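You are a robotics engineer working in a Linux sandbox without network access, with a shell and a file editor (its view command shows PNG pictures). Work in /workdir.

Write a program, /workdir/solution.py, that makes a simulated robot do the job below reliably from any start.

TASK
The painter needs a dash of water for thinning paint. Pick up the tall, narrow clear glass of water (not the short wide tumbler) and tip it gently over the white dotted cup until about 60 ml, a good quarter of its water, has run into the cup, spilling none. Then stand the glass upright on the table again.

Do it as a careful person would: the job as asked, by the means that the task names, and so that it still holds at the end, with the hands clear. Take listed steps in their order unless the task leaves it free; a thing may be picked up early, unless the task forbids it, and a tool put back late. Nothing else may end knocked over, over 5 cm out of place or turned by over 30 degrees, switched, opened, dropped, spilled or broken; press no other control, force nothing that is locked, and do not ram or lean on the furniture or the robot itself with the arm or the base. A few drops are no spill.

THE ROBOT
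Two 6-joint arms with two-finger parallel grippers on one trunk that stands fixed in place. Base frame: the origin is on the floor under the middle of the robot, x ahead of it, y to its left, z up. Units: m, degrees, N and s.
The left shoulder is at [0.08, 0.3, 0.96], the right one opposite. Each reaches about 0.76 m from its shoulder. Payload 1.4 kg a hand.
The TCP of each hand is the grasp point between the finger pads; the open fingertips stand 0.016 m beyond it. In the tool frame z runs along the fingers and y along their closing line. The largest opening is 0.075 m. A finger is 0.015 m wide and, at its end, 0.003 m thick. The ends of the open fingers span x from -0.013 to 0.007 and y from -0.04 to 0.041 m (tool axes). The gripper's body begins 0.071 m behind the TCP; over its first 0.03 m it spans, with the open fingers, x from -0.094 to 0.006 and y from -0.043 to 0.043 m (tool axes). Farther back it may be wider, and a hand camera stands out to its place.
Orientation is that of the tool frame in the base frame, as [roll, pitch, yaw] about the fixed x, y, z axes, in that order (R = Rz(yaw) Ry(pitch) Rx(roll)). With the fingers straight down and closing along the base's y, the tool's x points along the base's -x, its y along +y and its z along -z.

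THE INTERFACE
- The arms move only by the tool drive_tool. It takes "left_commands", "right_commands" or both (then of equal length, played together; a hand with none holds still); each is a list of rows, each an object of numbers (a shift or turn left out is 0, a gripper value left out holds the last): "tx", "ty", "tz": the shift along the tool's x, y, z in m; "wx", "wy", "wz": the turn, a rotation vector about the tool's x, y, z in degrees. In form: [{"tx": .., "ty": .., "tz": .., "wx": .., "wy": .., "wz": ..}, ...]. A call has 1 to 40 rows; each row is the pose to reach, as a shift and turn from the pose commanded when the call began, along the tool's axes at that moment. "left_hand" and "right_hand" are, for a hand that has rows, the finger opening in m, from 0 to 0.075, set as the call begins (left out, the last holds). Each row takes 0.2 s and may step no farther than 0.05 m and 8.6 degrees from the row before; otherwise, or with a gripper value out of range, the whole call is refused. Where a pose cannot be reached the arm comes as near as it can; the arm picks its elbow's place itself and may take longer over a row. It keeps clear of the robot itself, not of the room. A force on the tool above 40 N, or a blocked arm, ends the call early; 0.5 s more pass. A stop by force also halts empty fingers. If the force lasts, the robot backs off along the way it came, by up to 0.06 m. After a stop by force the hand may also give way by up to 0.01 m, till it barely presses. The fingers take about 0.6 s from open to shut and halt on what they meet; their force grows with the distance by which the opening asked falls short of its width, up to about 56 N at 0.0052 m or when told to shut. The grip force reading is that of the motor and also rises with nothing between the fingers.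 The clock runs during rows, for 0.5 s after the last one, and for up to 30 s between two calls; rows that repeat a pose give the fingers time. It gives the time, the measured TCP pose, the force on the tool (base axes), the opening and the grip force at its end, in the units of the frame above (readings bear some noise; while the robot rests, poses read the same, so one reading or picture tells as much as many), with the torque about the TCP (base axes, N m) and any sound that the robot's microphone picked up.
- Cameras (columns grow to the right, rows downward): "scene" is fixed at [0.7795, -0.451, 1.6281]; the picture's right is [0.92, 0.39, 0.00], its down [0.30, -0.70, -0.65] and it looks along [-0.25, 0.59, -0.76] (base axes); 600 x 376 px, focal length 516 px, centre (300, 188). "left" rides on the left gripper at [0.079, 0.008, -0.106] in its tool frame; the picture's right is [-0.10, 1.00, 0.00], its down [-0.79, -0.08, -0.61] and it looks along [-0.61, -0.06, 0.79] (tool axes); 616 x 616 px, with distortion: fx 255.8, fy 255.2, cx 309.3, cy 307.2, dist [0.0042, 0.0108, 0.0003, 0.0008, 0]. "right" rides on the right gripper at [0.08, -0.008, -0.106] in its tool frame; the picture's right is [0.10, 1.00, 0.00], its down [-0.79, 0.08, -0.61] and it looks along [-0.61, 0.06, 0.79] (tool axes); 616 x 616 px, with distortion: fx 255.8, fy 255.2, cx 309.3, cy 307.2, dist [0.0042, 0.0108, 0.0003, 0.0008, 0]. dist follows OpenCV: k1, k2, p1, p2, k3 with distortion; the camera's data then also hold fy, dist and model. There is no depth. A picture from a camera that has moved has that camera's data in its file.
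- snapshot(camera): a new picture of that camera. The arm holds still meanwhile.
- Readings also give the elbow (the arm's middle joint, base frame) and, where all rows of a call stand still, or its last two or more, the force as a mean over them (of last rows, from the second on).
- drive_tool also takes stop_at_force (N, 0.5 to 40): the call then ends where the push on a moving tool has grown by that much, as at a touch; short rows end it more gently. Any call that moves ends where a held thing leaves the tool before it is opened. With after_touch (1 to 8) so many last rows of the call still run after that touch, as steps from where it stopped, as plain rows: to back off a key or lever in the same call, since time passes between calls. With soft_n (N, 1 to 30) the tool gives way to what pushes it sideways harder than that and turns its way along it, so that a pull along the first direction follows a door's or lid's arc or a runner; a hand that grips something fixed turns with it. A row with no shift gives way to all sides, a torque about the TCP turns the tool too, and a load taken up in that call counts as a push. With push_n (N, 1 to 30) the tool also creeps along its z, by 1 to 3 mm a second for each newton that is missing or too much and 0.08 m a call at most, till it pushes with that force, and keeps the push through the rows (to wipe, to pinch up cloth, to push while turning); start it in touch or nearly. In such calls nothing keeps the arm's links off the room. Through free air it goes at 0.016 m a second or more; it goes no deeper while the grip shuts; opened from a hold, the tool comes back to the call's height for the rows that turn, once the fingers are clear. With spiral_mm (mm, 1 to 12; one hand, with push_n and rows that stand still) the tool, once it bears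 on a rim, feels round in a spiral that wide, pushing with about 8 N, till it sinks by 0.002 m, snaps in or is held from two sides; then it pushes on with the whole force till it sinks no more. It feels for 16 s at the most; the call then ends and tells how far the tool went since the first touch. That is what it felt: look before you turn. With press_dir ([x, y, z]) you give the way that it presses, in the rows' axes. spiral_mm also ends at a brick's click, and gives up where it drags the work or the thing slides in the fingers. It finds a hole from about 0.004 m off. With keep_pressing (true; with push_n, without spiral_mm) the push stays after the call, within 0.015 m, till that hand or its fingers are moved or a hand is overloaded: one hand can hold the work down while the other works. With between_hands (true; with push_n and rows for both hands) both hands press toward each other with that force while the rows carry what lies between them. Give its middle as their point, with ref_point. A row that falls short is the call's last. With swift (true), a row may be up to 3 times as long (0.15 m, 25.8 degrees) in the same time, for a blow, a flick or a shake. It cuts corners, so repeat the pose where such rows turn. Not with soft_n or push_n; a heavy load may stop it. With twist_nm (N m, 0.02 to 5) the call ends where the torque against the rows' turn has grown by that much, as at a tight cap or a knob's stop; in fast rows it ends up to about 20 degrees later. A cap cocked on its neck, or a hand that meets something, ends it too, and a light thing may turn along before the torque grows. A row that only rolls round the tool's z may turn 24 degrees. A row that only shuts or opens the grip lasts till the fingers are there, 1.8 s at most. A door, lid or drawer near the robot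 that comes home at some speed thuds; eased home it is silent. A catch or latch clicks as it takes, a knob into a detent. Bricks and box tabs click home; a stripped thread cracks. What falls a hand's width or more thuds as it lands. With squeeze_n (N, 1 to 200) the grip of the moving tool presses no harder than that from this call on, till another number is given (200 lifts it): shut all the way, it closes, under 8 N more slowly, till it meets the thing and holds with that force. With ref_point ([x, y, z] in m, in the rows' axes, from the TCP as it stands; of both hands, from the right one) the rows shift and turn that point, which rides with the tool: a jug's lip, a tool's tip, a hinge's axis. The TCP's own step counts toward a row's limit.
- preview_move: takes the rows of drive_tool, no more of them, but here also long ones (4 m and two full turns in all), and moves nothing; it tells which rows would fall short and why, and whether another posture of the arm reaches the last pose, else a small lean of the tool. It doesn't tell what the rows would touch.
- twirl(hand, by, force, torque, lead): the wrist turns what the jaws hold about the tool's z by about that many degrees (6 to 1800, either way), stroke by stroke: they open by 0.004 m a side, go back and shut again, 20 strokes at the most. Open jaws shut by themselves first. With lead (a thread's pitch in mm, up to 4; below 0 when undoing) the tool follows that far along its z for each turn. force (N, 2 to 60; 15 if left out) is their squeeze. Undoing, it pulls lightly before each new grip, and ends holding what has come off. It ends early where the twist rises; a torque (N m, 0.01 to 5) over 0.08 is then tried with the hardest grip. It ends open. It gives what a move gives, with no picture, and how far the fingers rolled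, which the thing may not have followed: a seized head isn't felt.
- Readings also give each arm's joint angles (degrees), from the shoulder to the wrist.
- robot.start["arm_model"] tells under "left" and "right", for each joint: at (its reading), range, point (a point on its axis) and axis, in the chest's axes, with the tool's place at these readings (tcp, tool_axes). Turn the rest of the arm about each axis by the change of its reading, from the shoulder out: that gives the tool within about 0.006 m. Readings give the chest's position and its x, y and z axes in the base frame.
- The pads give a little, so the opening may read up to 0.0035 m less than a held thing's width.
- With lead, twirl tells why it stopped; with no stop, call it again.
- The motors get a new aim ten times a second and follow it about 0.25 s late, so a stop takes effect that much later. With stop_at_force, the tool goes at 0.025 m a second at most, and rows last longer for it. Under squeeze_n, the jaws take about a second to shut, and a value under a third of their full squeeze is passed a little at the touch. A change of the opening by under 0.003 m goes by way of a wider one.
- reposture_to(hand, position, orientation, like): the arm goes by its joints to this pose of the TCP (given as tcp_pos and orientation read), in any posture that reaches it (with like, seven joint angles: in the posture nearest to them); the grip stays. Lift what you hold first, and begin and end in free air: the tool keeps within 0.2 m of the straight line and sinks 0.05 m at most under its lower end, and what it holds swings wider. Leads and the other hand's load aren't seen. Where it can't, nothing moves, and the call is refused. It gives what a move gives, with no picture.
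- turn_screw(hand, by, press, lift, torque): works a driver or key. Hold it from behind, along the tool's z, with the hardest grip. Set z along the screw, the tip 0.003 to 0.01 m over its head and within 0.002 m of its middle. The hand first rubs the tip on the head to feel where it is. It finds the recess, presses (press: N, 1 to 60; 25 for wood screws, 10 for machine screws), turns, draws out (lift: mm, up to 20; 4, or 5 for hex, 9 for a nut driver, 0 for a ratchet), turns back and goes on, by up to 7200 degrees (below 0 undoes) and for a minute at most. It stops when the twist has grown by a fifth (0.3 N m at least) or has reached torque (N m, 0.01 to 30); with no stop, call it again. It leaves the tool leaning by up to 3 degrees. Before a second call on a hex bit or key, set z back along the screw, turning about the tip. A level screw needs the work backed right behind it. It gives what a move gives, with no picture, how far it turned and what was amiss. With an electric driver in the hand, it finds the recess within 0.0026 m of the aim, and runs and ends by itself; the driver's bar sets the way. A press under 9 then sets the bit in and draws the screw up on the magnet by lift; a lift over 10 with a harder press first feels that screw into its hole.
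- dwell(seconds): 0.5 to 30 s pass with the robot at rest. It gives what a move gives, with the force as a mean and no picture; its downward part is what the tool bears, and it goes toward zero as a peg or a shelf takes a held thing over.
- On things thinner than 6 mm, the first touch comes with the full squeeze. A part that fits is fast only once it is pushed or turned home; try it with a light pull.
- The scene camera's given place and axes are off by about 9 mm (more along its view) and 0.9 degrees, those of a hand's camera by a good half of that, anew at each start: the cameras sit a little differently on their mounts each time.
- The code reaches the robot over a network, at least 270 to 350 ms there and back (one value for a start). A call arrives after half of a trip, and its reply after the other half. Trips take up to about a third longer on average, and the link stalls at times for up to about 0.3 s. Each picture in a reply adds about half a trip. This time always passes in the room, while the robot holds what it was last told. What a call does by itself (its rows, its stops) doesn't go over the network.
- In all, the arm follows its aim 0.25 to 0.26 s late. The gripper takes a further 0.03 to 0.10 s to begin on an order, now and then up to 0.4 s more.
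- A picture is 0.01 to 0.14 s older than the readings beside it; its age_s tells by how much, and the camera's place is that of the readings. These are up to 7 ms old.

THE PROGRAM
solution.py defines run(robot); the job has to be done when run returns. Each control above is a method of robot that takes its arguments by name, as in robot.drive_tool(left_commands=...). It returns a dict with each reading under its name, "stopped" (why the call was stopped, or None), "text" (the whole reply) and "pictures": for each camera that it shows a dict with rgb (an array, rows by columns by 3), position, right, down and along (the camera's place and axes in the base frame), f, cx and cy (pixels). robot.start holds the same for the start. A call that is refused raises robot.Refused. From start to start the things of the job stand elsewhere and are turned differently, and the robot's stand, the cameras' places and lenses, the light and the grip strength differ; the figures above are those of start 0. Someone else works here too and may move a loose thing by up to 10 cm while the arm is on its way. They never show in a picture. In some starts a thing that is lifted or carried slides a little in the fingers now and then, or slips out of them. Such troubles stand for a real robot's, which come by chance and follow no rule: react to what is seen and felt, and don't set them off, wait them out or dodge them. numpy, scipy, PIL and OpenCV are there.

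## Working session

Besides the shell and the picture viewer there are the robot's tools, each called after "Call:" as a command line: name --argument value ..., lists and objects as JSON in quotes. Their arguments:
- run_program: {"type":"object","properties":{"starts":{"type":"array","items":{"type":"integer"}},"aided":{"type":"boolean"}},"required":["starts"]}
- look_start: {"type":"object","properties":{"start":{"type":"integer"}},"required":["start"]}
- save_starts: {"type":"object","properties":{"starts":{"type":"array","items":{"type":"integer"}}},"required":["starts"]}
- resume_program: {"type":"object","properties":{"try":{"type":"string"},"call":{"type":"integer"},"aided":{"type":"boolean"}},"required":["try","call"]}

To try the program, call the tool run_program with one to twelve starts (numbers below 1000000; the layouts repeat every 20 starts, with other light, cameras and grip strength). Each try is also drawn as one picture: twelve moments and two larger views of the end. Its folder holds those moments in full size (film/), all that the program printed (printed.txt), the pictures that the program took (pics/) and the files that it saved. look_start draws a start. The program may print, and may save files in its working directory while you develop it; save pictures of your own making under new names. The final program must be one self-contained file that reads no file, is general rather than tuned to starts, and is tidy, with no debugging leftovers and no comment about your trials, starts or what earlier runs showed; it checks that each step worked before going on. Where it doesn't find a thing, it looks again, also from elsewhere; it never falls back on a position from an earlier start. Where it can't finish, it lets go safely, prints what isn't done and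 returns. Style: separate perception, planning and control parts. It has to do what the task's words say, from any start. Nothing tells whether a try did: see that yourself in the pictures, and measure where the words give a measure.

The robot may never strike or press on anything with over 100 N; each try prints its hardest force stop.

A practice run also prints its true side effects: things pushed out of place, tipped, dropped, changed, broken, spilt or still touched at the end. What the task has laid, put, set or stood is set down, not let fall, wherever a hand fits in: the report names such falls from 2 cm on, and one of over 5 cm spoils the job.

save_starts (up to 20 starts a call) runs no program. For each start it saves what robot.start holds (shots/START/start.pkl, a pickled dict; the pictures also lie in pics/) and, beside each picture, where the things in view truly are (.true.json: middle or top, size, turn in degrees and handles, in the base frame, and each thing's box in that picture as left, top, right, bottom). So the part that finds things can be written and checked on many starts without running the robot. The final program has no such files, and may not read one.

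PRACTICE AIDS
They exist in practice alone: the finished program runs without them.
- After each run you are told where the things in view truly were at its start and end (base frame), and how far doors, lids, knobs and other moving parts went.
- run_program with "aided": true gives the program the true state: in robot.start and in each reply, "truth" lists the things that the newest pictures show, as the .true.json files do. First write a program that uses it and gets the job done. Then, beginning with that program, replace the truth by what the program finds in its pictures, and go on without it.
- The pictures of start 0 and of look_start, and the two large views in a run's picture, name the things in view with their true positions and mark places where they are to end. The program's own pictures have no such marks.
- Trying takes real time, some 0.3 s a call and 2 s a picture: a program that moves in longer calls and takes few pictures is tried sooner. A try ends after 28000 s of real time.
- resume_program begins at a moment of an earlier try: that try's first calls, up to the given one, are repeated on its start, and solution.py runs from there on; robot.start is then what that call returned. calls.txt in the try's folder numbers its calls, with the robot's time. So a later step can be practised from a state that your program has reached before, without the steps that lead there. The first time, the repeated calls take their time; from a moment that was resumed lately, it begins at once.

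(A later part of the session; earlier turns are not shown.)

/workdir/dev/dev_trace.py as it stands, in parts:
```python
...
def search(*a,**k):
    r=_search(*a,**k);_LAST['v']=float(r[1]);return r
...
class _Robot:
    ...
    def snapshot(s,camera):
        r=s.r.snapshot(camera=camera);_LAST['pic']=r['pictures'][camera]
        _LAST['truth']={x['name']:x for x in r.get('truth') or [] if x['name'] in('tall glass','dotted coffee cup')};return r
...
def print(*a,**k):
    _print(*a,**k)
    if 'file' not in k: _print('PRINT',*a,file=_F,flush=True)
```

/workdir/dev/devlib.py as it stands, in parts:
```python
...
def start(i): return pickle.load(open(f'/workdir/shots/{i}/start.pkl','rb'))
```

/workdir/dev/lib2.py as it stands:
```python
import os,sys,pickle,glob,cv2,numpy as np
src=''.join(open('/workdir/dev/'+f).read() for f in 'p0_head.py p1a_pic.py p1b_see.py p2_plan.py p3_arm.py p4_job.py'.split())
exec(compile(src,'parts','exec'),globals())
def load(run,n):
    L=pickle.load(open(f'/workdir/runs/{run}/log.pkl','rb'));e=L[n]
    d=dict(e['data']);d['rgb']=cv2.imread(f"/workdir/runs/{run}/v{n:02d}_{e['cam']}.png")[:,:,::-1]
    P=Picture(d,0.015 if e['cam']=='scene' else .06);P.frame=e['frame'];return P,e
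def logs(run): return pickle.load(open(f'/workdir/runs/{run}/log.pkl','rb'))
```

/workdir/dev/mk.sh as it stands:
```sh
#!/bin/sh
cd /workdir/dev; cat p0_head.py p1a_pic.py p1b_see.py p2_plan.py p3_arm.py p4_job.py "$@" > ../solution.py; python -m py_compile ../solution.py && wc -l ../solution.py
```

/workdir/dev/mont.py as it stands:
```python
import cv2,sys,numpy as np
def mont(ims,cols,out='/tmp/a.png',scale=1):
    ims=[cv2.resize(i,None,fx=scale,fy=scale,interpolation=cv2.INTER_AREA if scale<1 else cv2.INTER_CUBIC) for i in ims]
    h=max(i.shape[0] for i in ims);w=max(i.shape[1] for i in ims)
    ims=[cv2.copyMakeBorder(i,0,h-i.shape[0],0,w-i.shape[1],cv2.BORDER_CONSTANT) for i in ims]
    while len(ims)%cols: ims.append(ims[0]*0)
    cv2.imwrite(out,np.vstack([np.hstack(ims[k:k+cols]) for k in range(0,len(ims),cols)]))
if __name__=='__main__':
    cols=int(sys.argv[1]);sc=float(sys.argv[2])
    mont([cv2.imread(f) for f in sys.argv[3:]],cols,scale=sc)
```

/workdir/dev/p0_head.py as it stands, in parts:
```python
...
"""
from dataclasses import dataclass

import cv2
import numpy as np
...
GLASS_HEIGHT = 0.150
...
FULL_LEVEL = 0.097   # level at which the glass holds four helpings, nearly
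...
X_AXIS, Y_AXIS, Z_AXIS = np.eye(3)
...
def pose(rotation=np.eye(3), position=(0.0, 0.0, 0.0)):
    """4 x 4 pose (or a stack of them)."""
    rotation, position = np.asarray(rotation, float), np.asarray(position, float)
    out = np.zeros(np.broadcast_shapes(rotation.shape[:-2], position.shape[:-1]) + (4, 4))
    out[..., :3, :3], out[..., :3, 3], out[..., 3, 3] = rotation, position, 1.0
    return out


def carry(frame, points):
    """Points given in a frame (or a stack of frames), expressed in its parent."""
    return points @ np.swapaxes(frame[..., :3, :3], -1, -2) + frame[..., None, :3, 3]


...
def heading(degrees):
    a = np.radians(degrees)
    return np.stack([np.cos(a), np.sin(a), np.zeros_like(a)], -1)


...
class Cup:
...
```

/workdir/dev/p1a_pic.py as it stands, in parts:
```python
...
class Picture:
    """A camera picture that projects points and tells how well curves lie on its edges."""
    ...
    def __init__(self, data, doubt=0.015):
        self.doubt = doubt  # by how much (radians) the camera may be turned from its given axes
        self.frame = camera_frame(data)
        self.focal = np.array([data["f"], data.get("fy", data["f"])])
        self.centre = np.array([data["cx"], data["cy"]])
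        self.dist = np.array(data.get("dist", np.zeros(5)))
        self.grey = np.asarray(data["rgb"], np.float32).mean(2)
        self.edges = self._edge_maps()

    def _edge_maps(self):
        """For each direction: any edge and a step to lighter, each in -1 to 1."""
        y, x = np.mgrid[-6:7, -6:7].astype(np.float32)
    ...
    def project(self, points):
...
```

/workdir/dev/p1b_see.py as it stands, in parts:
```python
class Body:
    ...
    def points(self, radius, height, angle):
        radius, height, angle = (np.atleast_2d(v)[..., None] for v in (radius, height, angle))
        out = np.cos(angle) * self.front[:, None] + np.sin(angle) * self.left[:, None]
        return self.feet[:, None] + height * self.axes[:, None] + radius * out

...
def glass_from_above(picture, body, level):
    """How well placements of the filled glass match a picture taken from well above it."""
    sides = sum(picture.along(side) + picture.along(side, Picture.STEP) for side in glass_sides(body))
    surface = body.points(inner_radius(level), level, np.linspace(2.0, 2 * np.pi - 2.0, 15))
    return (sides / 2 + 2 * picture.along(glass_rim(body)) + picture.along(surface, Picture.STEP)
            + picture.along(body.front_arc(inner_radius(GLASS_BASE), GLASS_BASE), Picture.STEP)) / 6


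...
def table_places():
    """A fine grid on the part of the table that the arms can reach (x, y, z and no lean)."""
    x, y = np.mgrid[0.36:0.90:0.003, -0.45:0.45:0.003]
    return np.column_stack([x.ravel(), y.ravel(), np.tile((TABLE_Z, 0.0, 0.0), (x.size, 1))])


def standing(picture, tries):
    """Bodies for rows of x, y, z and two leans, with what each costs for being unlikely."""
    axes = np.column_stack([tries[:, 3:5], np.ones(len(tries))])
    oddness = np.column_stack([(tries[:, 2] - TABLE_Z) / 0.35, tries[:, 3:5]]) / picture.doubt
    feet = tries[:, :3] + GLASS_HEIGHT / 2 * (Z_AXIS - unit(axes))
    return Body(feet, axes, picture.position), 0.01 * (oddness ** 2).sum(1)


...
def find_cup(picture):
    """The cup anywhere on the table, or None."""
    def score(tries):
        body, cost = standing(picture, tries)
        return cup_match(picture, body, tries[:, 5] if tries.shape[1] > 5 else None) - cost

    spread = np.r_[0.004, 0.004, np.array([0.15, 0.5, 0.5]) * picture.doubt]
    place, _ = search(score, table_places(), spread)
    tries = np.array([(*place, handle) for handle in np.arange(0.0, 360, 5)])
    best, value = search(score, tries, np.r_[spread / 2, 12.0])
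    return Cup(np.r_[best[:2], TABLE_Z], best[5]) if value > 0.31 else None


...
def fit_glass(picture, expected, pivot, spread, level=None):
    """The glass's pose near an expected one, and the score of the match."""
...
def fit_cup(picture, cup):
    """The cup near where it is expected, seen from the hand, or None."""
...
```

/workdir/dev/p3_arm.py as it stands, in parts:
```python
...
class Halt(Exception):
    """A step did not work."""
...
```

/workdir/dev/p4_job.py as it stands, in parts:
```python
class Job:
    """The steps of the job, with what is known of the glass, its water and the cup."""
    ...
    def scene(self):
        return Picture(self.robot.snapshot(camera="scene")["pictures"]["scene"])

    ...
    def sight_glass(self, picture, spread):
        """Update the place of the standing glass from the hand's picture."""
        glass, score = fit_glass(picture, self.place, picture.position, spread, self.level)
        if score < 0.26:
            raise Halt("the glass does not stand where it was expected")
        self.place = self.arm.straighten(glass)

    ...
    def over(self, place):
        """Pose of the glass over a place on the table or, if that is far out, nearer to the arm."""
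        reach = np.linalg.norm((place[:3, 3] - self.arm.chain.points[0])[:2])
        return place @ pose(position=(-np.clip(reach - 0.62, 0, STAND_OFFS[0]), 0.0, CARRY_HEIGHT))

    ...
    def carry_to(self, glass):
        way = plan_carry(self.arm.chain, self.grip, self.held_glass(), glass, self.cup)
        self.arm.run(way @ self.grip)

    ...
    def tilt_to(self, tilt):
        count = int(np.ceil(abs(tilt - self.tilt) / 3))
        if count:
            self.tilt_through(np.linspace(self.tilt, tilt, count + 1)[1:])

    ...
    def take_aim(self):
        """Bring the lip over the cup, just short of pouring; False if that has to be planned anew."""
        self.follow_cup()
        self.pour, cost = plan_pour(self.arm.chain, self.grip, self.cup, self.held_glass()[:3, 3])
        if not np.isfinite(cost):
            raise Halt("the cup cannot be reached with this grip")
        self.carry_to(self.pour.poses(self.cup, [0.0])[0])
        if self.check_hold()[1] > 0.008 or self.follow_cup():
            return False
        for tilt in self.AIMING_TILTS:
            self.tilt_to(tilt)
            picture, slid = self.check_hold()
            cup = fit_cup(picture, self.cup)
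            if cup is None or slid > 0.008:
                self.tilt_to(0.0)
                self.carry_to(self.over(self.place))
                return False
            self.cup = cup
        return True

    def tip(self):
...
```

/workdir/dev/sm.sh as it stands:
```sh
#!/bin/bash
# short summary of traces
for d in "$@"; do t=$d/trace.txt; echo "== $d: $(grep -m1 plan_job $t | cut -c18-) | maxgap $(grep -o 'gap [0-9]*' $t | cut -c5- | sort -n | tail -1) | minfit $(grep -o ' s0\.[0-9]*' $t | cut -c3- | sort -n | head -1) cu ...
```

```bash
cd /workdir; dev/sm.sh runs/018_start{51,58,40,48}; sed -n '/^pick_up/,$p' runs/018_start50/trace.txt | grep -v -E "water_level" | cut -c1-140 | head -75
```

```text
== runs/018_start51:  right h0.082 yaw 46 cost 2.9 | maxgap 43 | minfit 0.45 cup 0.69:2,0,1 0.50:-1,-1,0 | levels 96.4 95.4 96.7 73.4 72.4 73.3 
POUR 87 -65 0.056 q [41, 42, 87, 3, 128, -28] PRINT About 63 ml have left the glass. 
== runs/018_start58:  left h0.096 yaw -21 cost 5.1 | maxgap 55 | minfit 0.39 cup 0.58:1,3,0 0.60:1,0,-1 | levels 96.5 96.4 96.9 75.7 75.7 75.3 
POUR 86 -75 0.056 q [12, 30, 119, -40, 99, 56] PRINT About 57 ml have left the glass. 
== runs/018_start40:  right h0.082 yaw 24 cost 3.2 | maxgap 55 | minfit 0.45 cup 0.60:4,4,1 0.63:-2,-2,0 | levels 97.3 96.8 96.4 74.0 74.7 74.6 
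POUR 113 -75 0.056 q [37, 70, 43, 1, 112, -48] PRINT About 61 ml have left the glass. 
== runs/018_start48:  left h0.082 yaw -15 cost 3.4 | maxgap 52 | minfit 0.39 cup 0.53:1,-1,-2 0.54:0,0,-1 | levels 95.8 96.4 97.3 75.0 74.4 74.6 
POUR 94 -75 0.056 q [21, 34, 108, -28, 106, 64] PRINT About 60 ml have left the glass. 
pick_up
  pic 7 left off 0,0,0,1,1,-3 tall 684,-52,835 0 dott 656,160,798 0
    fit_glass 0.55 s0.55 d 0,1,0 lean [-0.1  0.1] tilt 0.2 foot 687,-48,765
  move 15 t 54.1 W 5.0 gap 54 err -2,1,-8 dq 0,7,0,4,0,0 w 0.0607   
  pic 8 left off 0,0,0,1,1,-3 tall 597,-2,855 2 dott 656,160,798 0
    fit_glass 0.51 s0.51 d -1,0,1 lean [ 0.  -0.1] tilt 1.1 foot 600,2,788
take_aim
  pic 9 scene  tall 597,-2,855 2 dott 656,160,798 0
    find_cup 0.30 None
carry_to
  move 8 t 64.7 W 5.0 gap 43 err 1,0,4 dq 0,-4,1,-3,0,-2 w 0.0607   
  pic 10 left off 0,0,0,1,1,-3 tall 614,26,870 1 dott 656,160,798 0
    fit_glass 0.57 s0.57 d 0,0,0 lean [-0.7  0.2] tilt 1.2 foot 619,27,800
  pic 11 scene  tall 614,26,869 1 dott 656,160,798 0
    find_cup 0.32 702,226,760 h36
take_aim
  pic 12 scene  tall 613,26,869 1 dott 656,160,798 0
    find_cup 0.32 701,226,760 h36
carry_to
  move 7 t 78.3 W 5.0 gap 41 err 0,-5,5 dq 2,-6,4,-7,-10,1 w 0.0607   
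  pic 13 left off 0,0,0,1,1,-3 tall 676,82,870 1 dott 656,162,799 2
    fit_glass 0.54 s0.54 d 0,0,0 lean [0.1 0.2] tilt 1.0 foot 681,86,800
  pic 14 scene  tall 676,82,869 1 dott 656,162,799 2
    find_cup 0.26 None
tilt_to 35.0
  move 12 t 89.3 W 5.0 gap 52 err 1,2,-8 dq 0,10,-6,5,7,1 w 0.0604  TILT want 35.0 est 34.7 true 31 
  pic 15 left off 0,0,0,1,1,-3 tall 680,97,870 31 dott 656,161,798 0
    fit_glass 0.42 s0.42 d 0,0,-1 lean [-3.8  0. ] tilt 33.1 foot 675,62,814
    fit_glass 0.56 s0.57 d 0,0,23 lean [-4.6 -0.9] tilt 31.9 foot 676,63,813
    fit_cup 0.16 None
tilt_to 0.0
  move 12 t 99.0 W 5.0 gap 40 err 1,-6,7 dq 2,-6,1,-6,-6,4 w 0.0604   
carry_to
  move 10 t 102.5 W 5.0 gap 53 err -1,5,-9 dq -2,5,3,6,1,-5 w 0.0604   
take_aim
  pic 16 scene  tall 599,4,855 2 dott 655,161,798 0
    find_cup 0.27 None
carry_to
  move 10 t 108.4 W 5.0 gap 41 err 1,-4,8 dq 2,-5,0,-8,-3,0 w 0.0604   
  pic 17 left off 0,0,0,1,1,-3 tall 677,83,873 1 dott 655,161,798 0
    fit_glass 0.56 s0.56 d 0,0,0 lean [0.1 0.1] tilt 1.2 foot 684,87,803
  pic 18 scene  tall 677,83,873 1 dott 655,161,798 0
    find_cup 0.26 None
tilt_to 35.0
  move 12 t 118.1 W 5.0 gap 51 err -1,6,-6 dq -4,4,-3,11,3,-1 w 0.0604  TILT want 35.0 est 34.8 true 34 
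  pic 19 left off 0,0,0,1,1,-3 tall 679,101,874 34 dott 654,161,798 0
    fit_glass 0.57 s0.57 d 0,0,0 lean [-0.2  0. ] tilt 34.7 foot 668,65,819
    fit_cup 0.14 None
tilt_to 0.0
  move 12 t 125.3 W 5.0 gap 38 err 2,-3,8 dq 1,-6,1,-6,-2,3 w 0.0604   
carry_to
  move 10 t 128.8 W 5.0 gap 51 err -1,2,-7 dq -1,6,0,4,2,-3 w 0.0606   
take_aim
  pic 20 scene  tall 600,2,855 2 dott 653,162,798 0
    find_cup 0.26 None
carry_to
  move 10 t 135.6 W 5.0 gap 41 err 1,-3,7 dq 2,-5,-1,-2,0,3 w 0.0604   
  pic 21 left off 0,0,0,1,1,-3 tall 677,84,872 1 dott 653,162,798 0
    fit_glass 0.56 s0.56 d 0,0,0 lean [-0. -0.] tilt 0.9 foot 682,89,802
  pic 22 scene  tall 677,85,872 1 dott 653,162,798 0
    find_cup 0.27 None
tilt_to 35.0
  move 12 t 145.5 W 5.0 gap 54 err -2,4,-10 dq -2,7,1,5,3,-2 w 0.0606  TILT want 35.0 est 34.7 true 34 
  pic 23 left off 0,0,0,1,1,-3 tall 678,99,870 34 dott 653,162,798 0
    fit_glass 0.56 s0.56 d 0,0,0 lean [-0.1 -0. ] tilt 34.6 foot 668,64,815
    fit_cup 0.16 None
tilt_to 0.0
  move 12 t 153.5 W 5.0 gap 39 err 1,-3,10 dq 2,-9,4,-9,-1,0 w 0.0604   
carry_to
  move 10 t 156.9 W 5.0 gap 55 err 0,2,-11 dq -1,12,-4,5,2,-1 w 0.0606   
take_aim
  pic 24 scene  tall 600,1,853 2 dott 653,162,798 0
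    find_cup 0.26 None
carry_to
  move 10 t 163.2 W 5.0 gap 41 err 1,-1,9 dq 0,-8,1,-2,-1,3 w 0.0604   
```

```bash
cd /workdir; R=runs/018_start50; python dev/mont.py 2 1 $R/v00_scene.png $R/v09_scene.png $R/v11_scene.png $R/v14_scene.png; grep -h find_cup runs/01[1-8]_*/trace.txt | awk '{print $2, ($3=="None"?"None":"")}' | sort | uniq -c | tr '\n' ';'; echo; grep -E "PRINT|^survey|plan_job|POUR|^tip" $R/trace.txt; grep -n -B3 -A14 "cannot reach" $R/trace.txt | cut -c1-140
```

```text
      5 0.24 None;      2 0.25 None;     14 0.26 None;      7 0.27 None;      2 0.28 None;      2 0.29 None;      1 0.30 None;      6 0.32 ;      2 0.35 ;      6 0.36 ;      1 0.39 ;      1 0.41 ;      1 0.43 ;     10 0.44 ;      6 0.45 ;      2 0.46 ;      3 0.47 ;      1 0.50 ;      8 0.52 ;      5 0.53 ;     12 0.54 ;      1 0.55 ;      9 0.56 ;     11 0.57 ;      6 0.58 ;      3 0.59 ;     12 0.62 ;     10 0.63 ;     10 0.64 ;      3 0.65 ;
survey
    plan_job 0.36 left h0.082 yaw -29 cost 2.7
PRINT Trouble: the cup did not get its water.
survey
    plan_job 0.36 left h0.082 yaw -29 cost 2.7
PRINT Trouble: the cup did not get its water.
PRINT Trouble: the left arm cannot reach where it has to go.
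survey
    plan_job 0.35 left h0.082 yaw -29 cost 2.3
PRINT Trouble: the cup did not get its water.
survey
    plan_job 0.36 left h0.082 yaw -29 cost 2.3
PRINT Trouble: the glass has slid in the fingers.
survey
    plan_job 0.36 left h0.082 yaw -29 cost 2.3
tip
POUR 77 -75 0.056 q [18, 42, 94, -21, 84, 56]
PRINT About 58 ml have left the glass.
262-  pic 58 left off 0,0,0,-2,1,-2 tall 600,0,856 1 dott 651,162,798 0
263-    fit_glass 0.56 s0.57 d -1,0,-2 lean [-2.9  0. ] tilt 2.5 foot 606,1,790
264-    water_level 0.70 95.6
265:PRINT Trouble: the left arm cannot reach where it has to go.
266-put_down
267-lower
268-tilt_to 0.0
269-carry_to
270-  move 1 t 392.3 W 5.0 gap 49 err 0,1,2 dq 0,-3,1,1,3,-1 w 0.0607   
271-  pic 59 left off 0,0,0,-2,1,-2 tall 603,2,865 1 dott 651,162,798 0
272-    fit_glass 0.57 s0.57 d 0,0,0 lean [-0.1  0.1] tilt 0.3 foot 605,3,798
273-    water_level 0.75 96.0
274-  move 12 t 399.3 W 0.0 gap 4 err -1,-1,2 dq 1,-2,1,-1,0,3 w 0.0607   
275-  pic 60 left off 0,0,0,-2,1,-2 tall 605,-1,835 1 dott 651,162,798 0
276-    fit_glass 0.57 s0.57 d 0,0,0 lean [-0. -0.] tilt 0.2 foot 606,-1,766
277-    water_level 0.77 96.0
278-let_go
279-  move 9 t 408.6 W 0.0 gap 6 err 0,-1,0 dq 0,1,-2,0,-2,1 w 0.0748   
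```

View /tmp/a.png

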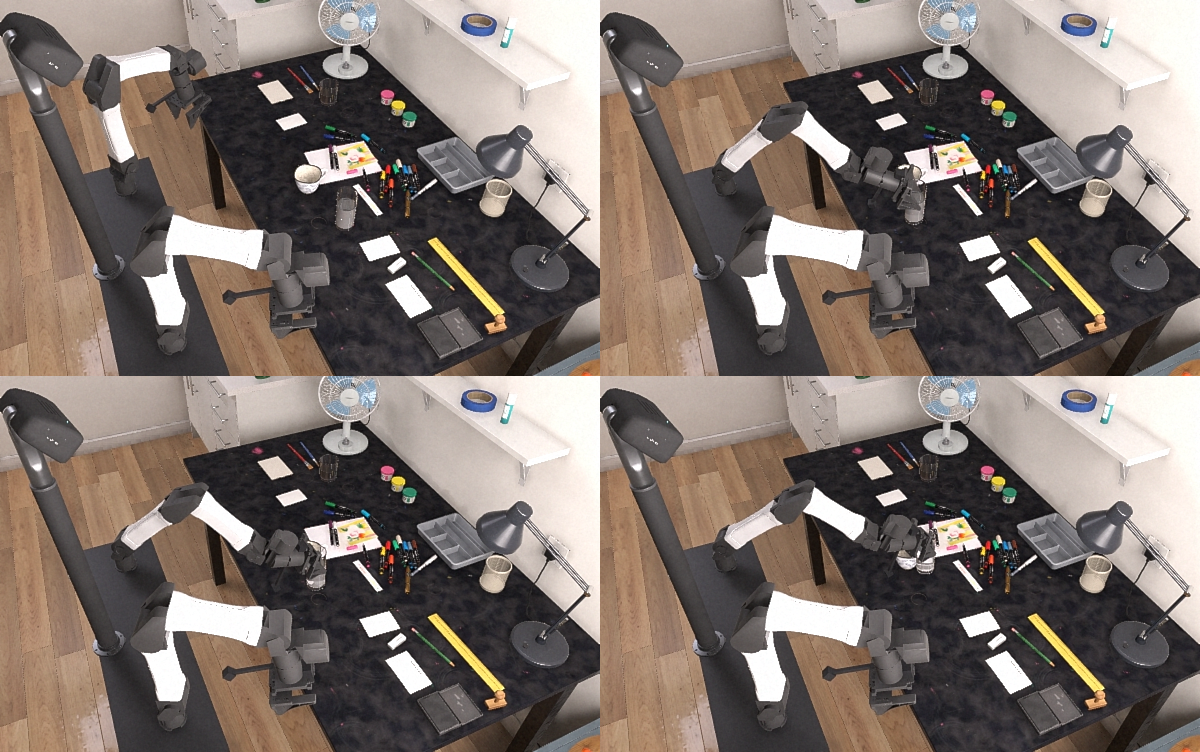

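```bash
cd /workdir; cat > dev/cupset.py <<'E'
exec(open('/workdir/dev/lib2.py').read())
import json
def scenes():
    """(name, data, true cup centre, true glass centre, kind)"""
    for s in range(20):
        st=pickle.load(open(f'/workdir/shots/{s}/start.pkl','rb'))
        d=json.load(open(f'/workdir/shots/{s}/pics/000_scene.true.json'));d=d['things'] if isinstance(d,dict) else d
        T={t['name']:t for t in d}
        if 'dotted coffee cup' in T: yield f'shot{s}',st['pictures']['scene'],np.array(T['dotted coffee cup']['centre']),np.array(T['tall glass']['centre']),'start'
    seen=set()
    for r in sorted(glob.glob('/workdir/runs/0[1-9]*_start*'),reverse=True):
        run=os.path.basename(r);st=run.split('start')[1]
        if st in seen or not os.path.exists(r+'/log.pkl'): continue
        L=[e for e in logs(run) if e['cam']=='scene' and e.get('truth') and 'dotted coffee cup' in e['truth']]
        if len(L)<4: continue
        seen.add(st)
        for i,e in enumerate(L[:4]):
            d=dict(e['data']);d['rgb']=cv2.imread(f"{r}/v{e['n']:02d}_scene.png")[:,:,::-1]
            yield f"{run}:{e['n']}",d,np.array(e['truth']['dotted coffee cup']['centre']),np.array(e['truth']['tall glass']['centre']),('survey','near','lift','carry')[i]
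def zoom(d,k):
    if k==1: return d
    d=dict(d);d['rgb']=cv2.resize(np.asarray(d['rgb']),None,fx=k,fy=k,interpolation=cv2.INTER_CUBIC)
    d['f']*=k;d['cx']=(d['cx']+.5)*k-.5;d['cy']=(d['cy']+.5)*k-.5;return d
def cup_best(P,places,match=None):
    match=match or cup_match
    def score(tries):
        body,cost=standing(P,tries);return match(P,body,tries[:,5] if tries.shape[1]>5 else None)-cost
    spread=np.r_[0.004,0.004,np.array([0.15,0.5,0.5])*P.doubt]
    place,_=search(score,places,spread,keep=4)
    tries=np.array([(*place,h) for h in np.arange(0.0,360,5)])
    return search(score,tries,np.r_[spread/2,12.0],keep=2)
E
cat > dev/cs1.py <<'E'
exec(open('/workdir/dev/cupset.py').read())
S=[s for s in scenes() if s[4] in('start','survey')]
print(len(S))
for n,d,c,g,k in S:
    dist=np.linalg.norm(np.array(d['position'])-c);print(n.replace('_start','_'),f"{0.1*d['f']/dist:.0f}px",end='; ')
E
python dev/cs1.py
```

```text
39
shot0 50px; shot1 57px; shot2 48px; shot3 48px; shot4 33px; shot5 64px; shot6 61px; shot7 63px; shot8 34px; shot9 68px; shot10 58px; shot11 57px; shot12 57px; shot13 59px; shot14 54px; shot15 55px; shot16 54px; shot17 62px; shot18 32px; shot19 38px; 018_58:0 47px; 018_51:0 56px; 018_50:0 28px; 018_48:0 35px; 018_40:0 54px; 017_47:0 53px; 015_53:0 58px; 015_52:0 42px; 015_49:0 66px; 015_41:0 60px; 014_46:0 60px; 014_45:0 60px; 014_43:0 56px; 014_42:0 32px; 014_30:0 56px; 013_35:0 60px; 013_28:0 51px; 011_20:0 41px; 010_38:0 47px; 
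```

```bash
cd /workdir; cat > dev/cs2.py <<'E'
exec(open('/workdir/dev/cupset.py').read())
names=sys.argv[1].split(',');PL=table_places()
for n,d,c,g,k in scenes():
    if not any(n.startswith(x) for x in names): continue
    px=0.1*d['f']/np.linalg.norm(np.array(d['position'])-c);o=[]
    for want in (0,55,75,100):
        P=Picture(zoom(d,max(1,want/px)));far=np.linalg.norm(PL[:,:2]-c[:2],axis=1)>.05
        b,v=cup_best(P,PL[np.linalg.norm(PL[:,:2]-c[:2],axis=1)<.03]);b2,v2=cup_best(P,PL[far][::2])
        o.append(f"{v:.2f}/{v2:.2f}")
    print(n,k,f'{px:.0f}px',*o,flush=True)
E
(timeout 560 python dev/cs2.py 018_start50,018_start48,shot4,shot8,shot5 > /tmp/a.txt &  timeout 560 python dev/cs2.py 014_start42,shot18,shot19,011_start20,shot0 > /tmp/b.txt; wait); cat /tmp/a.txt /tmp/b.txt
```

```text
shot4 start 33px 0.44/0.25 0.19/0.21 0.19/0.22 0.19/0.22
shot5 start 64px 0.65/0.19 0.65/0.19 0.67/0.19 0.68/0.18
shot8 start 34px 0.42/0.23 0.54/0.21 0.59/0.20 0.63/0.19
018_start50:0 survey 28px 0.36/0.29 0.50/0.29 0.54/0.29 0.58/0.29
018_start50:1 near 28px 0.23/0.29 0.36/0.29 0.41/0.29 0.45/0.28
018_start50:9 lift 28px 0.13/0.30 0.19/0.29 0.23/0.28 0.26/0.28
018_start50:11 carry 28px 0.15/0.32 0.17/0.32 0.16/0.31 0.14/0.30
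018_start48:0 survey 35px 0.39/0.24 0.50/0.25 0.56/0.25 0.60/0.21
018_start48:1 near 35px 0.19/0.24 0.18/0.25 0.17/0.25 0.18/0.25
018_start48:8 lift 35px 0.17/0.24 0.16/0.24 0.16/0.24 0.15/0.25
018_start48:10 carry 35px 0.13/0.24 0.13/0.25 0.13/0.25 0.13/0.23
shot0 start 50px 0.61/0.26 0.62/0.26 0.66/0.27 0.68/0.26
shot18 start 32px 0.44/0.21 0.52/0.24 0.53/0.23 0.54/0.22
shot19 start 38px 0.50/0.24 0.56/0.30 0.60/0.29 0.62/0.29
014_start42:0 survey 32px 0.54/0.22 0.67/0.21 0.70/0.20 0.72/0.20
014_start42:1 near 32px 0.54/0.22 0.67/0.21 0.71/0.21 0.72/0.21
014_start42:8 lift 32px 0.50/0.22 0.63/0.21 0.66/0.20 0.68/0.20
014_start42:10 carry 32px 0.24/0.22 0.26/0.21 0.22/0.20 0.21/0.20
011_start20:0 survey 41px 0.52/0.20 0.55/0.20 0.57/0.18 0.57/0.18
011_start20:1 near 41px 0.52/0.20 0.55/0.19 0.57/0.18 0.58/0.17
011_start20:8 lift 41px 0.52/0.19 0.55/0.20 0.58/0.25 0.58/0.25
011_start20:10 carry 41px 0.52/0.20 0.55/0.20 0.57/0.19 0.58/0.19
```

```bash
cd /workdir; python - <<'E'
p='/workdir/dev/p1a_pic.py';s=open(p).read()
s=s.replace('''        self.edges = self._edge_maps()

    def _edge_maps(self):
''','''
    def close_up(self, points, scale):
        """Keep only the part that shows these points, enlarged to about this many pixels a metre."""
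        pixels = self.project(points)
        left, top = np.maximum(pixels.min(0) - 20, 0).astype(int)
        right, bottom = np.maximum(pixels.max(0) + 20, (left + 40, top + 40)).astype(int)
        zoom = np.clip(scale * np.linalg.norm(points.mean(0) - self.position) / self.focal[0], 1, 3)
        self.grey = cv2.resize(self.grey[top:bottom, left:right], None, fx=zoom, fy=zoom,
                               interpolation=cv2.INTER_CUBIC)
        self.focal, self.centre = zoom * self.focal, zoom * (self.centre - (left, top) + 0.5) - 0.5
        return self

    @cached_property
    def edges(self):
''')
open(p,'w').write(s)
p='/workdir/dev/p0_head.py';s=open(p).read()
s=s.replace("from dataclasses import dataclass\n","from dataclasses import dataclass\nfrom functools import cached_property\n")
open(p,'w').write(s)
p='/workdir/dev/p1b_see.py';s=open(p).read()
s=s.replace('''def standing(picture, tries):''','''def table_picture(data, scale=750.0):
    """The scene camera's picture of that part of the table, at a scale that suits the edge filters."""
    feet = table_places()[::7, :3]
    return Picture(data).close_up(np.vstack([feet, feet + GLASS_HEIGHT * Z_AXIS]), scale)


def standing(picture, tries):''')
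open(p,'w').write(s)
E
cat > dev/cs3.py <<'E'
exec(open('/workdir/dev/cupset.py').read())
cv2.setNumThreads(1)
PL=table_places();half=int(sys.argv[1]);kinds=sys.argv[2].split(',');scales=[float(x) for x in sys.argv[3].split(',')]
def glass_best(P,places):
    def score(tries):
        body,cost=standing(P,tries);return glass_from_above(P,body,FULL_LEVEL)-cost
    return search(score,places,np.r_[0.004,0.004,np.array([0.15,0.5,0.5])*P.doubt],keep=4)
for i,(n,d,c,g,k) in enumerate(s for s in scenes() if s[4] in kinds):
    if i%2!=half: continue
    px=0.1*d['f']/np.linalg.norm(np.array(d['position'])-c);o=[]
    for sc in scales:
        P=table_picture(d,sc);r=np.linalg.norm(PL[:,:2]-c[:2],axis=1);rg=np.linalg.norm(PL[:,:2]-g[:2],axis=1)
        b,v=cup_best(P,PL[r<.035]);b2,v2=cup_best(P,PL[r>.06][::2])
        a,u=glass_best(P,PL[rg<.035]);a2,u2=glass_best(P,PL[rg>.07][::2])
        o.append(f"c {v:.2f} {v2:.2f} g {u:.2f} {u2:.2f} e {np.linalg.norm(b[:2]-c[:2])*1000:.0f} {np.linalg.norm(a[:2]-g[:2])*1000:.0f}")
    print(n.replace('_start','_'),k,f'{px:.0f}px',*o,flush=True)
E
(OMP_NUM_THREADS=1 timeout 570 python dev/cs3.py 0 start,survey 1,750 > /tmp/a.txt &  OMP_NUM_THREADS=1 timeout 570 python dev/cs3.py 1 start,survey 1,750 > /tmp/b.txt; wait); cat /tmp/a.txt /tmp/b.txt | sort -k3 -n
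```

```text
018_50:0 survey 28px c 0.35 0.29 g 0.49 0.26 e 26 15 c 0.53 0.29 g 0.47 0.23 e 25 15
014_42:0 survey 32px c 0.54 0.23 g 0.53 0.29 e 18 13 c 0.68 0.20 g 0.54 0.26 e 18 14
shot18 start 32px c 0.44 0.21 g 0.43 0.22 e 33 33 c 0.52 0.23 g 0.43 0.19 e 32 33
shot4 start 33px c 0.44 0.24 g 0.38 0.26 e 37 20 c 0.58 0.21 g 0.40 0.23 e 37 21
shot8 start 34px c 0.42 0.23 g 0.43 0.25 e 6 12 c 0.57 0.20 g 0.41 0.23 e 8 13
018_48:0 survey 35px c 0.39 0.24 g 0.43 0.24 e 34 24 c 0.53 0.25 g 0.42 0.21 e 36 26
shot19 start 38px c 0.50 0.24 g 0.52 0.22 e 20 9 c 0.58 0.29 g 0.50 0.21 e 22 10
011_20:0 survey 41px c 0.52 0.20 g 0.44 0.25 e 16 18 c 0.57 0.18 g 0.42 0.23 e 17 17
015_52:0 survey 42px c 0.52 0.24 g 0.49 0.20 e 19 6 c 0.57 0.23 g 0.46 0.17 e 19 6
010_38:0 survey 47px c 0.53 0.26 g 0.51 0.25 e 15 19 c 0.56 0.25 g 0.47 0.24 e 13 19
018_58:0 survey 47px c 0.64 0.24 g 0.51 0.26 e 30 13 c 0.69 0.23 g 0.50 0.25 e 29 13
shot2 start 48px c 0.65 0.23 g 0.54 0.26 e 5 13 c 0.69 0.22 g 0.53 0.25 e 4 14
shot3 start 48px c 0.56 0.22 g 0.60 0.23 e 8 14 c 0.61 0.24 g 0.61 0.22 e 8 14
shot0 start 50px c 0.61 0.26 g 0.54 0.24 e 10 19 c 0.64 0.27 g 0.53 0.22 e 11 20
013_28:0 survey 51px c 0.58 0.20 g 0.49 0.21 e 20 9 c 0.62 0.23 g 0.48 0.20 e 21 10
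017_47:0 survey 53px c 0.65 0.24 g 0.59 0.20 e 12 11 c 0.68 0.24 g 0.59 0.24 e 12 12
018_40:0 survey 54px c 0.63 0.23 g 0.53 0.25 e 8 16 c 0.67 0.22 g 0.53 0.24 e 7 16
shot14 start 54px c 0.59 0.27 g 0.54 0.25 e 15 12 c 0.63 0.27 g 0.53 0.23 e 15 12
shot16 start 54px c 0.60 0.28 g 0.58 0.27 e 16 5 c 0.63 0.28 g 0.57 0.26 e 16 5
shot15 start 55px c 0.65 0.20 g 0.55 0.23 e 17 3 c 0.67 0.20 g 0.55 0.23 e 17 3
014_30:0 survey 56px c 0.54 0.17 g 0.57 0.23 e 9 14 c 0.57 0.16 g 0.58 0.23 e 9 15
014_43:0 survey 56px c 0.64 0.28 g 0.57 0.21 e 18 4 c 0.66 0.27 g 0.57 0.21 e 19 4
018_51:0 survey 56px c 0.63 0.25 g 0.54 0.19 e 6 7 c 0.64 0.25 g 0.52 0.18 e 6 6
shot1 start 57px c 0.57 0.15 g 0.48 0.22 e 13 6 c 0.59 0.19 g 0.47 0.22 e 13 8
shot11 start 57px c 0.20 0.27 g 0.56 0.24 e 34 28 c 0.20 0.27 g 0.56 0.25 e 34 28
shot12 start 57px c 0.58 0.28 g 0.55 0.21 e 20 8 c 0.59 0.28 g 0.53 0.20 e 20 8
015_53:0 survey 58px c 0.56 0.22 g 0.59 0.23 e 16 22 c 0.59 0.21 g 0.60 0.23 e 16 22
shot10 start 58px c 0.48 0.20 g 0.52 0.23 e 29 18 c 0.51 0.18 g 0.52 0.22 e 29 18
shot13 start 59px c 0.63 0.21 g 0.54 0.27 e 9 10 c 0.66 0.20 g 0.55 0.27 e 9 10
013_35:0 survey 60px c 0.61 0.21 g 0.45 0.27 e 16 18 c 0.64 0.20 g 0.46 0.26 e 17 17
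014_45:0 survey 60px c 0.47 0.21 g 0.53 0.23 e 22 6 c 0.49 0.18 g 0.54 0.19 e 21 6
014_46:0 survey 60px c 0.59 0.17 g 0.55 0.25 e 20 4 c 0.62 0.16 g 0.55 0.24 e 20 4
015_41:0 survey 60px c 0.44 0.21 g 0.52 0.29 e 10 9 c 0.47 0.20 g 0.52 0.28 e 10 8
shot6 start 61px c 0.59 0.17 g 0.57 0.24 e 15 4 c 0.61 0.17 g 0.57 0.23 e 16 4
shot17 start 62px c 0.61 0.19 g 0.39 0.21 e 19 14 c 0.63 0.19 g 0.39 0.22 e 19 14
shot7 start 63px c 0.60 0.20 g 0.48 0.22 e 22 5 c 0.62 0.25 g 0.49 0.21 e 21 5
shot5 start 64px c 0.65 0.19 g 0.54 0.23 e 20 9 c 0.66 0.18 g 0.54 0.23 e 20 10
015_49:0 survey 66px c 0.56 0.19 g 0.47 0.26 e 21 12 c 0.58 0.20 g 0.47 0.26 e 21 12
shot9 start 68px c 0.63 0.21 g 0.43 0.22 e 4 22 c 0.65 0.21 g 0.45 0.21 e 4 22
```

```bash
cd /workdir; python - <<'E'
p='/workdir/dev/p1b_see.py';s=open(p).read()
s=s.replace("best[5]) if value > 0.31 else None","best[5]) if value > 0.39 else None")
s=s.replace("def table_picture(data, scale=750.0):","def table_picture(data):").replace("feet + GLASS_HEIGHT * Z_AXIS]), scale)","feet + GLASS_HEIGHT * Z_AXIS]), 750.0)")
open(p,'w').write(s)
p='/workdir/dev/p4_job.py';s=open(p).read()
s=s.replace('''return Picture(self.robot.snapshot(camera="scene")["pictures"]["scene"])''','''return table_picture(self.robot.snapshot(camera="scene")["pictures"]["scene"])''')
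s=s.replace('''            cup = fit_cup(picture, self.cup)
            if cup is None or slid > 0.008:
                self.tilt_to(0.0)
                self.carry_to(self.over(self.place))
                return False
            self.cup = cup
''','''            cup = fit_cup(picture, self.cup)
            if cup is None:
                raise Halt("the cup does not stand where it was expected")
            if slid > 0.008:
                self.tilt_to(0.0)
                return False
            self.cup = cup
''')
open(p,'w').write(s)
E
grep -n -A12 "slid in the fingers" runs/018_start50/trace.txt | cut -c1-150; grep -n -B14 "slid in the fingers" runs/018_start50/trace.txt | cut -c1-150; grep -n -B12 "cannot reach" runs/018_start50/trace.txt | cut -c1-150
```

```text
451:PRINT Trouble: the glass has slid in the fingers.
452-put_down
453-  pic 100 left off 0,0,0,-2,1,-3 tall 609,-3,835 0 dott 650,162,798 0
454-    fit_glass 0.30 s0.30 d 0,0,0 lean [ 0.1 -0. ] tilt 0.5 foot 614,0,767
455-    fit_glass 0.30 s0.30 d 0,0,25 lean [ 0. -0.] tilt 0.6 foot 614,0,767
456-    fit_glass 0.30 s0.30 d -3,1,2 lean [-0.5 -0.1] tilt 0.6 foot 614,0,767
457-    water_level 0.57 96.4
458-let_go
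459-  move 9 t 678.4 W 0.0 gap 7 err 1,-1,-1 dq 1,3,-3,0,0,2 w 0.075   
460-  pic 101 left off 0,0,0,-2,1,-3 tall 609,-3,835 0 dott 650,162,798 0
461-    fit_glass 0.43 s0.43 d -1,-4,2 lean [-0.1 -0.1] tilt 0.1 foot 611,-3,767
462-back_away
463-  move 5 t 683.4 W 0.0 gap 9 err -1,2,-1 dq -1,-2,2,4,0,-3 w 0.075   
437-    fit_glass 0.51 s0.51 d 0,4,0 lean [ 0.4 -0.2] tilt 0.4 foot 604,5,764
438-  move 5 t 648.9 W 0.0 gap 6 err -1,0,0 dq 0,-2,1,3,1,-1 w 0.0747   
439-  pic 97 left off 0,0,0,0,5,-2 tall 604,2,835 0 dott 650,162,798 0
440-    fit_glass 0.50 s0.50 d 1,2,0 lean [-0.2  0.1] tilt 0.2 foot 607,6,764
441-pick_up
442-  pic 98 left off 0,0,0,-2,1,-3 tall 604,2,835 0 dott 650,162,798 0
443-    fit_glass 0.53 s0.53 d -1,1,1 lean [-0.3 -0.4] tilt 0.5 foot 607,5,766
444-    water_level 0.62 95.4
445-  move 9 t 660.8 W 5.0 gap 18 err 7,-6,27 dq 0,-13,-5,-25,-6,1 w 0.0622   
446-  pic 99 left off 0,0,0,-2,1,-3 tall 609,-3,835 0 dott 650,162,798 0
447-    fit_glass 0.20 s0.21 d -5,1,-2 lean [-0.1  0.8] tilt 4.6 foot 614,-2,820
448-    fit_glass 0.29 s0.30 d -5,1,-30 lean [ 3.8 -0.2] tilt 0.6 foot 614,0,766
449-    fit_glass 0.30 s0.30 d -3,1,1 lean [-0.6 -0.1] tilt 0.6 foot 614,0,766
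450-    water_level 0.58 96.4
451:PRINT Trouble: the glass has slid in the fingers.
253-  move 12 t 381.3 W 5.0 gap 40 err 1,-2,8 dq 1,-6,-1,-1,2,-2 w 0.0607   
254-carry_to
255-  move 10 t 384.8 W 5.0 gap 53 err -2,1,-8 dq 1,5,2,2,0,-1 w 0.0607   
256-PRINT Trouble: the cup did not get its water.
257-put_down
258-lower
259-tilt_to 0.0
260-carry_to
261-  move 1 t 386.5 W 5.0 gap 54 err 0,1,-4 dq -2,3,2,-2,-3,0 w 0.0607   
262-  pic 58 left off 0,0,0,-2,1,-2 tall 600,0,856 1 dott 651,162,798 0
263-    fit_glass 0.56 s0.57 d -1,0,-2 lean [-2.9  0. ] tilt 2.5 foot 606,1,790
264-    water_level 0.70 95.6
265:PRINT Trouble: the left arm cannot reach where it has to go.
```

```bash
cd /workdir; dev/mk.sh dev_trace.py; cat > dev/drops.py <<'E'
# first / last film frame round the cup, enlarged
exec(open('/workdir/dev/lib2.py').read())
from mont import mont
import json
ims=[]
for r in sys.argv[1:]:
    r=r.rstrip('/');fs=sorted(glob.glob(r+'/film/*.png'));a,b=cv2.imread(fs[0]),cv2.imread(fs[-1])
    d=json.load(open(r+'/pics/000_scene.json'));d['rgb']=cv2.imread(r+'/pics/000_scene.png')
    P=table_picture(dict(d,rgb=d['rgb'][:,:,::-1]));cup=find_cup(P)
    if cup is None: cup=Cup(logs(os.path.basename(r))[1]['cup'][0],0)
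    P=Picture(d);k=a.shape[1]/d['rgb'].shape[1];c=P.project(cup.foot+(0,-.03,0.02))*k;h=0.13*d['f']/np.linalg.norm(P.position-cup.foot)*k
    M=np.array([[150/h,0,150-c[0]*150/h],[0,150/h,150-c[1]*150/h]])
    for im in (a,b):
        o=cv2.warpAffine(im,M,(300,300),flags=cv2.INTER_CUBIC);o=(255*(o/255.)**.65).astype(np.uint8)
        cv2.putText(o,os.path.basename(r)[4:],(3,14),0,.5,(0,255,255));ims.append(o)
mont(ims,4 if len(ims)<=12 else 6)
E
cd dev; python drops.py ../runs/017_start47 ../runs/018_start{51,58,40,48,50}
```

```text
1270 ../solution.py
```

View /tmp/a.png

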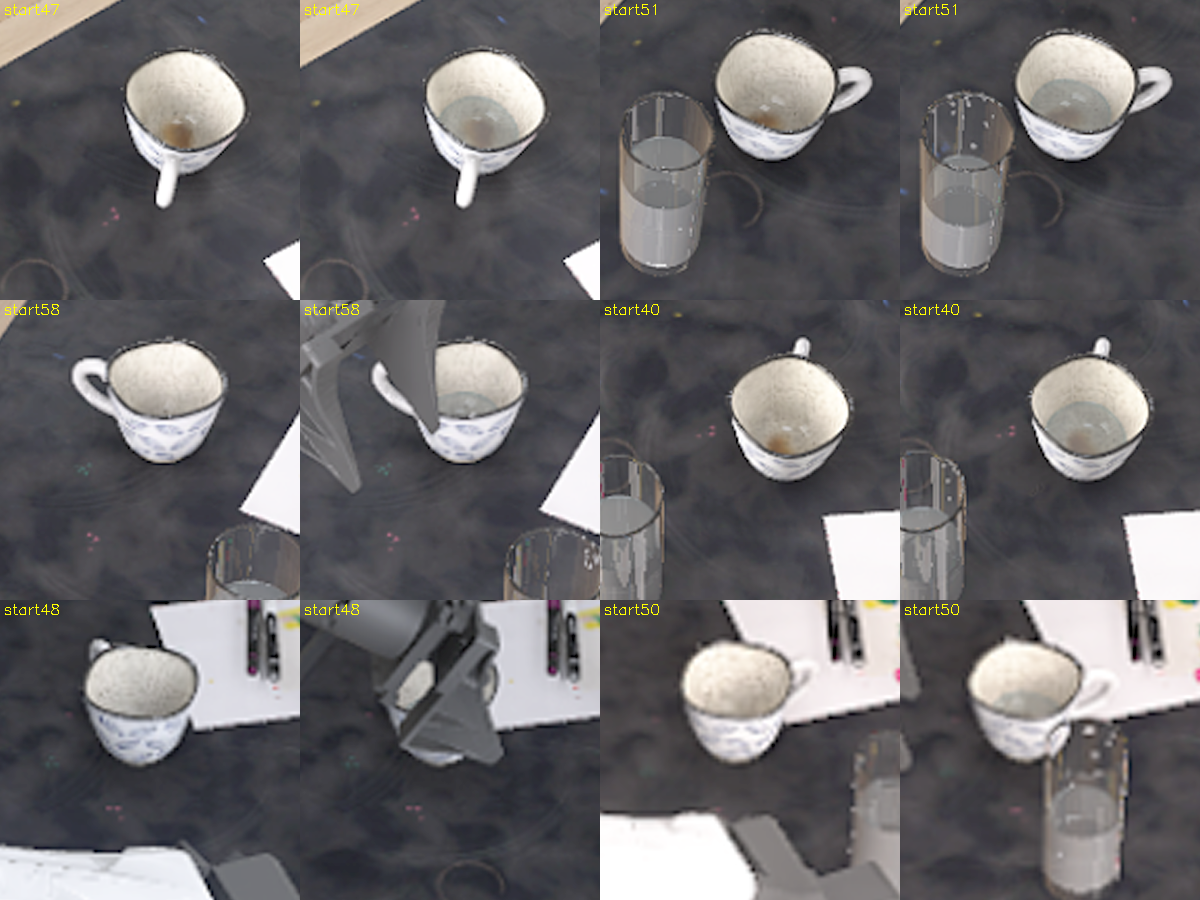

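```bash
cd /workdir; cat > dev/mv1.py <<'E'
exec(open('/workdir/dev/lib2.py').read())
cv2.setNumThreads(1)
rng=np.random.default_rng(int(sys.argv[1]))
for run in sys.argv[2:]:
    L=[e for e in logs(run) if e['cam']!='scene' and e['grip'] is None][:4]
    o=[]
    for i,e in enumerate(L):
        P,e=load(run,e['n']);sp=Job.NEXT_SIGHT if i else Job.FIRST_SIGHT
        g,s=fit_glass(P,e['place'],P.position,sp,FULL_LEVEL);f=[]
        for r in (.025,.04,.06,.09):
            ex=pose(position=r*heading(rng.uniform(0,360)))@g
            h,t=fit_glass(P,ex,P.position,sp,FULL_LEVEL);miss=np.linalg.norm((carry(h,.075*Z_AXIS[None])-carry(g,.075*Z_AXIS[None])))
            f.append(f"{t:.2f}"+('' if miss>.008 else '*'))
        o.append(f"[{s:.2f}] "+' '.join(f))
    print(run[9:],' | '.join(o),flush=True)
E
(OMP_NUM_THREADS=1 timeout 570 python dev/mv1.py 0 018_start{51,58,40,48} 015_start{41,49} 014_start{30,46} > /tmp/a.txt &  OMP_NUM_THREADS=1 timeout 570 python dev/mv1.py 1 018_start50 017_start47 015_start{52,53} 014_start{42,43,45} 013_start35 > /tmp/b.txt; wait); cat /tmp/a.txt /tmp/b.txt
```

```text
51 [0.51] 0.51* 0.51* 0.51* 0.36 | [0.48] 0.48* 0.21 0.16 0.14 | [0.47] 0.47* 0.16 0.18 0.17 | [0.52] 0.30 0.29 0.10 0.28
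58 [0.54] 0.54* 0.54* 0.54* 0.21 | [0.52] 0.52* 0.18 0.16 0.22 | [0.56] 0.56* 0.18 0.25 0.19 | [0.48] 0.07 0.09 0.22 0.06
40 [0.49] 0.49* 0.49* 0.19 0.49* | [0.51] 0.51* 0.17 0.19 0.15 | [0.52] 0.52* 0.07 0.14 0.09 | [0.52] 0.10 0.07 0.04 0.02
48 [0.57] 0.57* 0.57* 0.57* 0.15 | [0.40] 0.33 0.33 0.08 0.15 | [0.45] 0.45* 0.17 0.16 0.19 | [0.47] 0.47* 0.11 0.14 0.07
41 [0.50] 0.50* 0.50* 0.41* 0.20 | [0.46] 0.47* 0.46* 0.10 0.12 | [0.52] 0.52* 0.12 0.15 0.11 | [0.52] 0.52* 0.08 0.12 0.14
49 [0.57] 0.57* 0.57* 0.25 0.30 | [0.54] 0.54* 0.17 0.13 0.26 | [0.55] 0.55* 0.21 0.25 0.26 | [0.56] 0.56* 0.24 0.25 0.25
30 [0.62] 0.62* 0.44 0.40 0.40 | [0.50] 0.50* 0.16 0.25 0.24 | [0.55] 0.55* 0.12 0.15 0.21 | [0.44] 0.44* 0.04 0.15 0.15
46 [0.55] 0.55* 0.55* 0.55* 0.20 | [0.53] 0.53* 0.31 0.20 0.27 | [0.52] 0.14 0.14 0.30 0.04 | [0.45] 0.37 0.06 0.06 0.17
50 [0.59] 0.59* 0.46 0.59* 0.40 | [0.52] 0.52* 0.29 0.30 0.11 | [0.51] 0.52* 0.38 0.23 0.17 | [0.57] 0.58* 0.38 0.13 0.11
47 [0.54] 0.54* 0.54* 0.54* 0.21 | [0.52] 0.52* 0.52* 0.12 0.30 | [0.56] 0.56* 0.15 0.09 0.15 | [0.54] 0.53* 0.33 0.13 0.13
52 [0.54] 0.54* 0.40 0.54* 0.30 | [0.50] 0.50* 0.41* 0.25 0.17 | [0.54] 0.54* 0.40 0.14 0.16 | [0.53] 0.40 0.05 0.14 0.17
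53 [0.54] 0.54* 0.54* 0.54* 0.42 | [0.54] 0.54* 0.35 0.21 0.21 | [0.54] 0.54* 0.36 0.35 0.07 | [0.51] 0.51* 0.37 0.14 0.15
42 [0.56] 0.57* 0.56* 0.40 0.19 | [0.51] 0.40 0.40 0.15 0.09 | [0.55] 0.39 0.31 0.12 0.15 | [0.47] 0.25 0.23 0.17 0.24
43 [0.48] 0.48* 0.48* 0.48* 0.45* | [0.55] 0.38 0.23 0.34 0.13 | [0.58] 0.58* 0.23 0.13 0.10 | [0.49] 0.49* 0.21 0.06 0.02
45 [0.54] 0.54* 0.54* 0.53* 0.17 | [0.49] 0.49* 0.20 0.29 0.12 | [0.55] 0.54* 0.18 0.16 0.10 | [0.52] 0.33 0.06 0.12 0.20
35 [0.57] 0.57* 0.57* 0.57* 0.38 | [0.40] 0.40* 0.12 0.16 0.11 | [0.39] 0.39* 0.30 0.15 0.14 | [0.46] 0.46* 0.15 0.23 0.16
```

```bash
cd /workdir; cat > dev/moved.py <<'E'
import glob,pickle,numpy as np,os
n=0
for r in sorted(glob.glob('/workdir/runs/0*_start*')):
    if not os.path.exists(r+'/log.pkl'): continue
    try: L=pickle.load(open(r+'/log.pkl','rb'))
    except Exception: continue
    if not isinstance(L,list) or not L or not isinstance(L[0],dict) or 'truth' not in L[0]: continue
    n+=1
    c=np.array([e['truth']['dotted coffee cup']['centre'] for e in L if e.get('truth') and 'dotted coffee cup' in e['truth']])
    g=[]
    for e in L:
        if e.get('grip') is not None: break
        if e.get('truth') and 'tall glass' in e['truth']: g.append(e['truth']['tall glass']['centre'])
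    if len(c) and len(g):
        a,b=np.ptp(c,axis=0).max(),np.ptp(np.array(g),axis=0).max()
        if max(a,b)>.004: print(os.path.basename(r),a,b)
print(n,'runs')
E
python dev/moved.py
```

```text
004_start20 0.0 0.08
004_start22 0.0 0.212
004_start25 0.0 0.06500000000000006
005_start21 0.0 0.08200000000000007
005_start24 0.0 0.159
005_start26 0.0 0.0040000000000000036
005_start29 0.0 0.156
005_start31 0.0 0.050000000000000044
005_start35 0.0 0.083
018_start50 0.006000000000000005 0.0
37 runs
```

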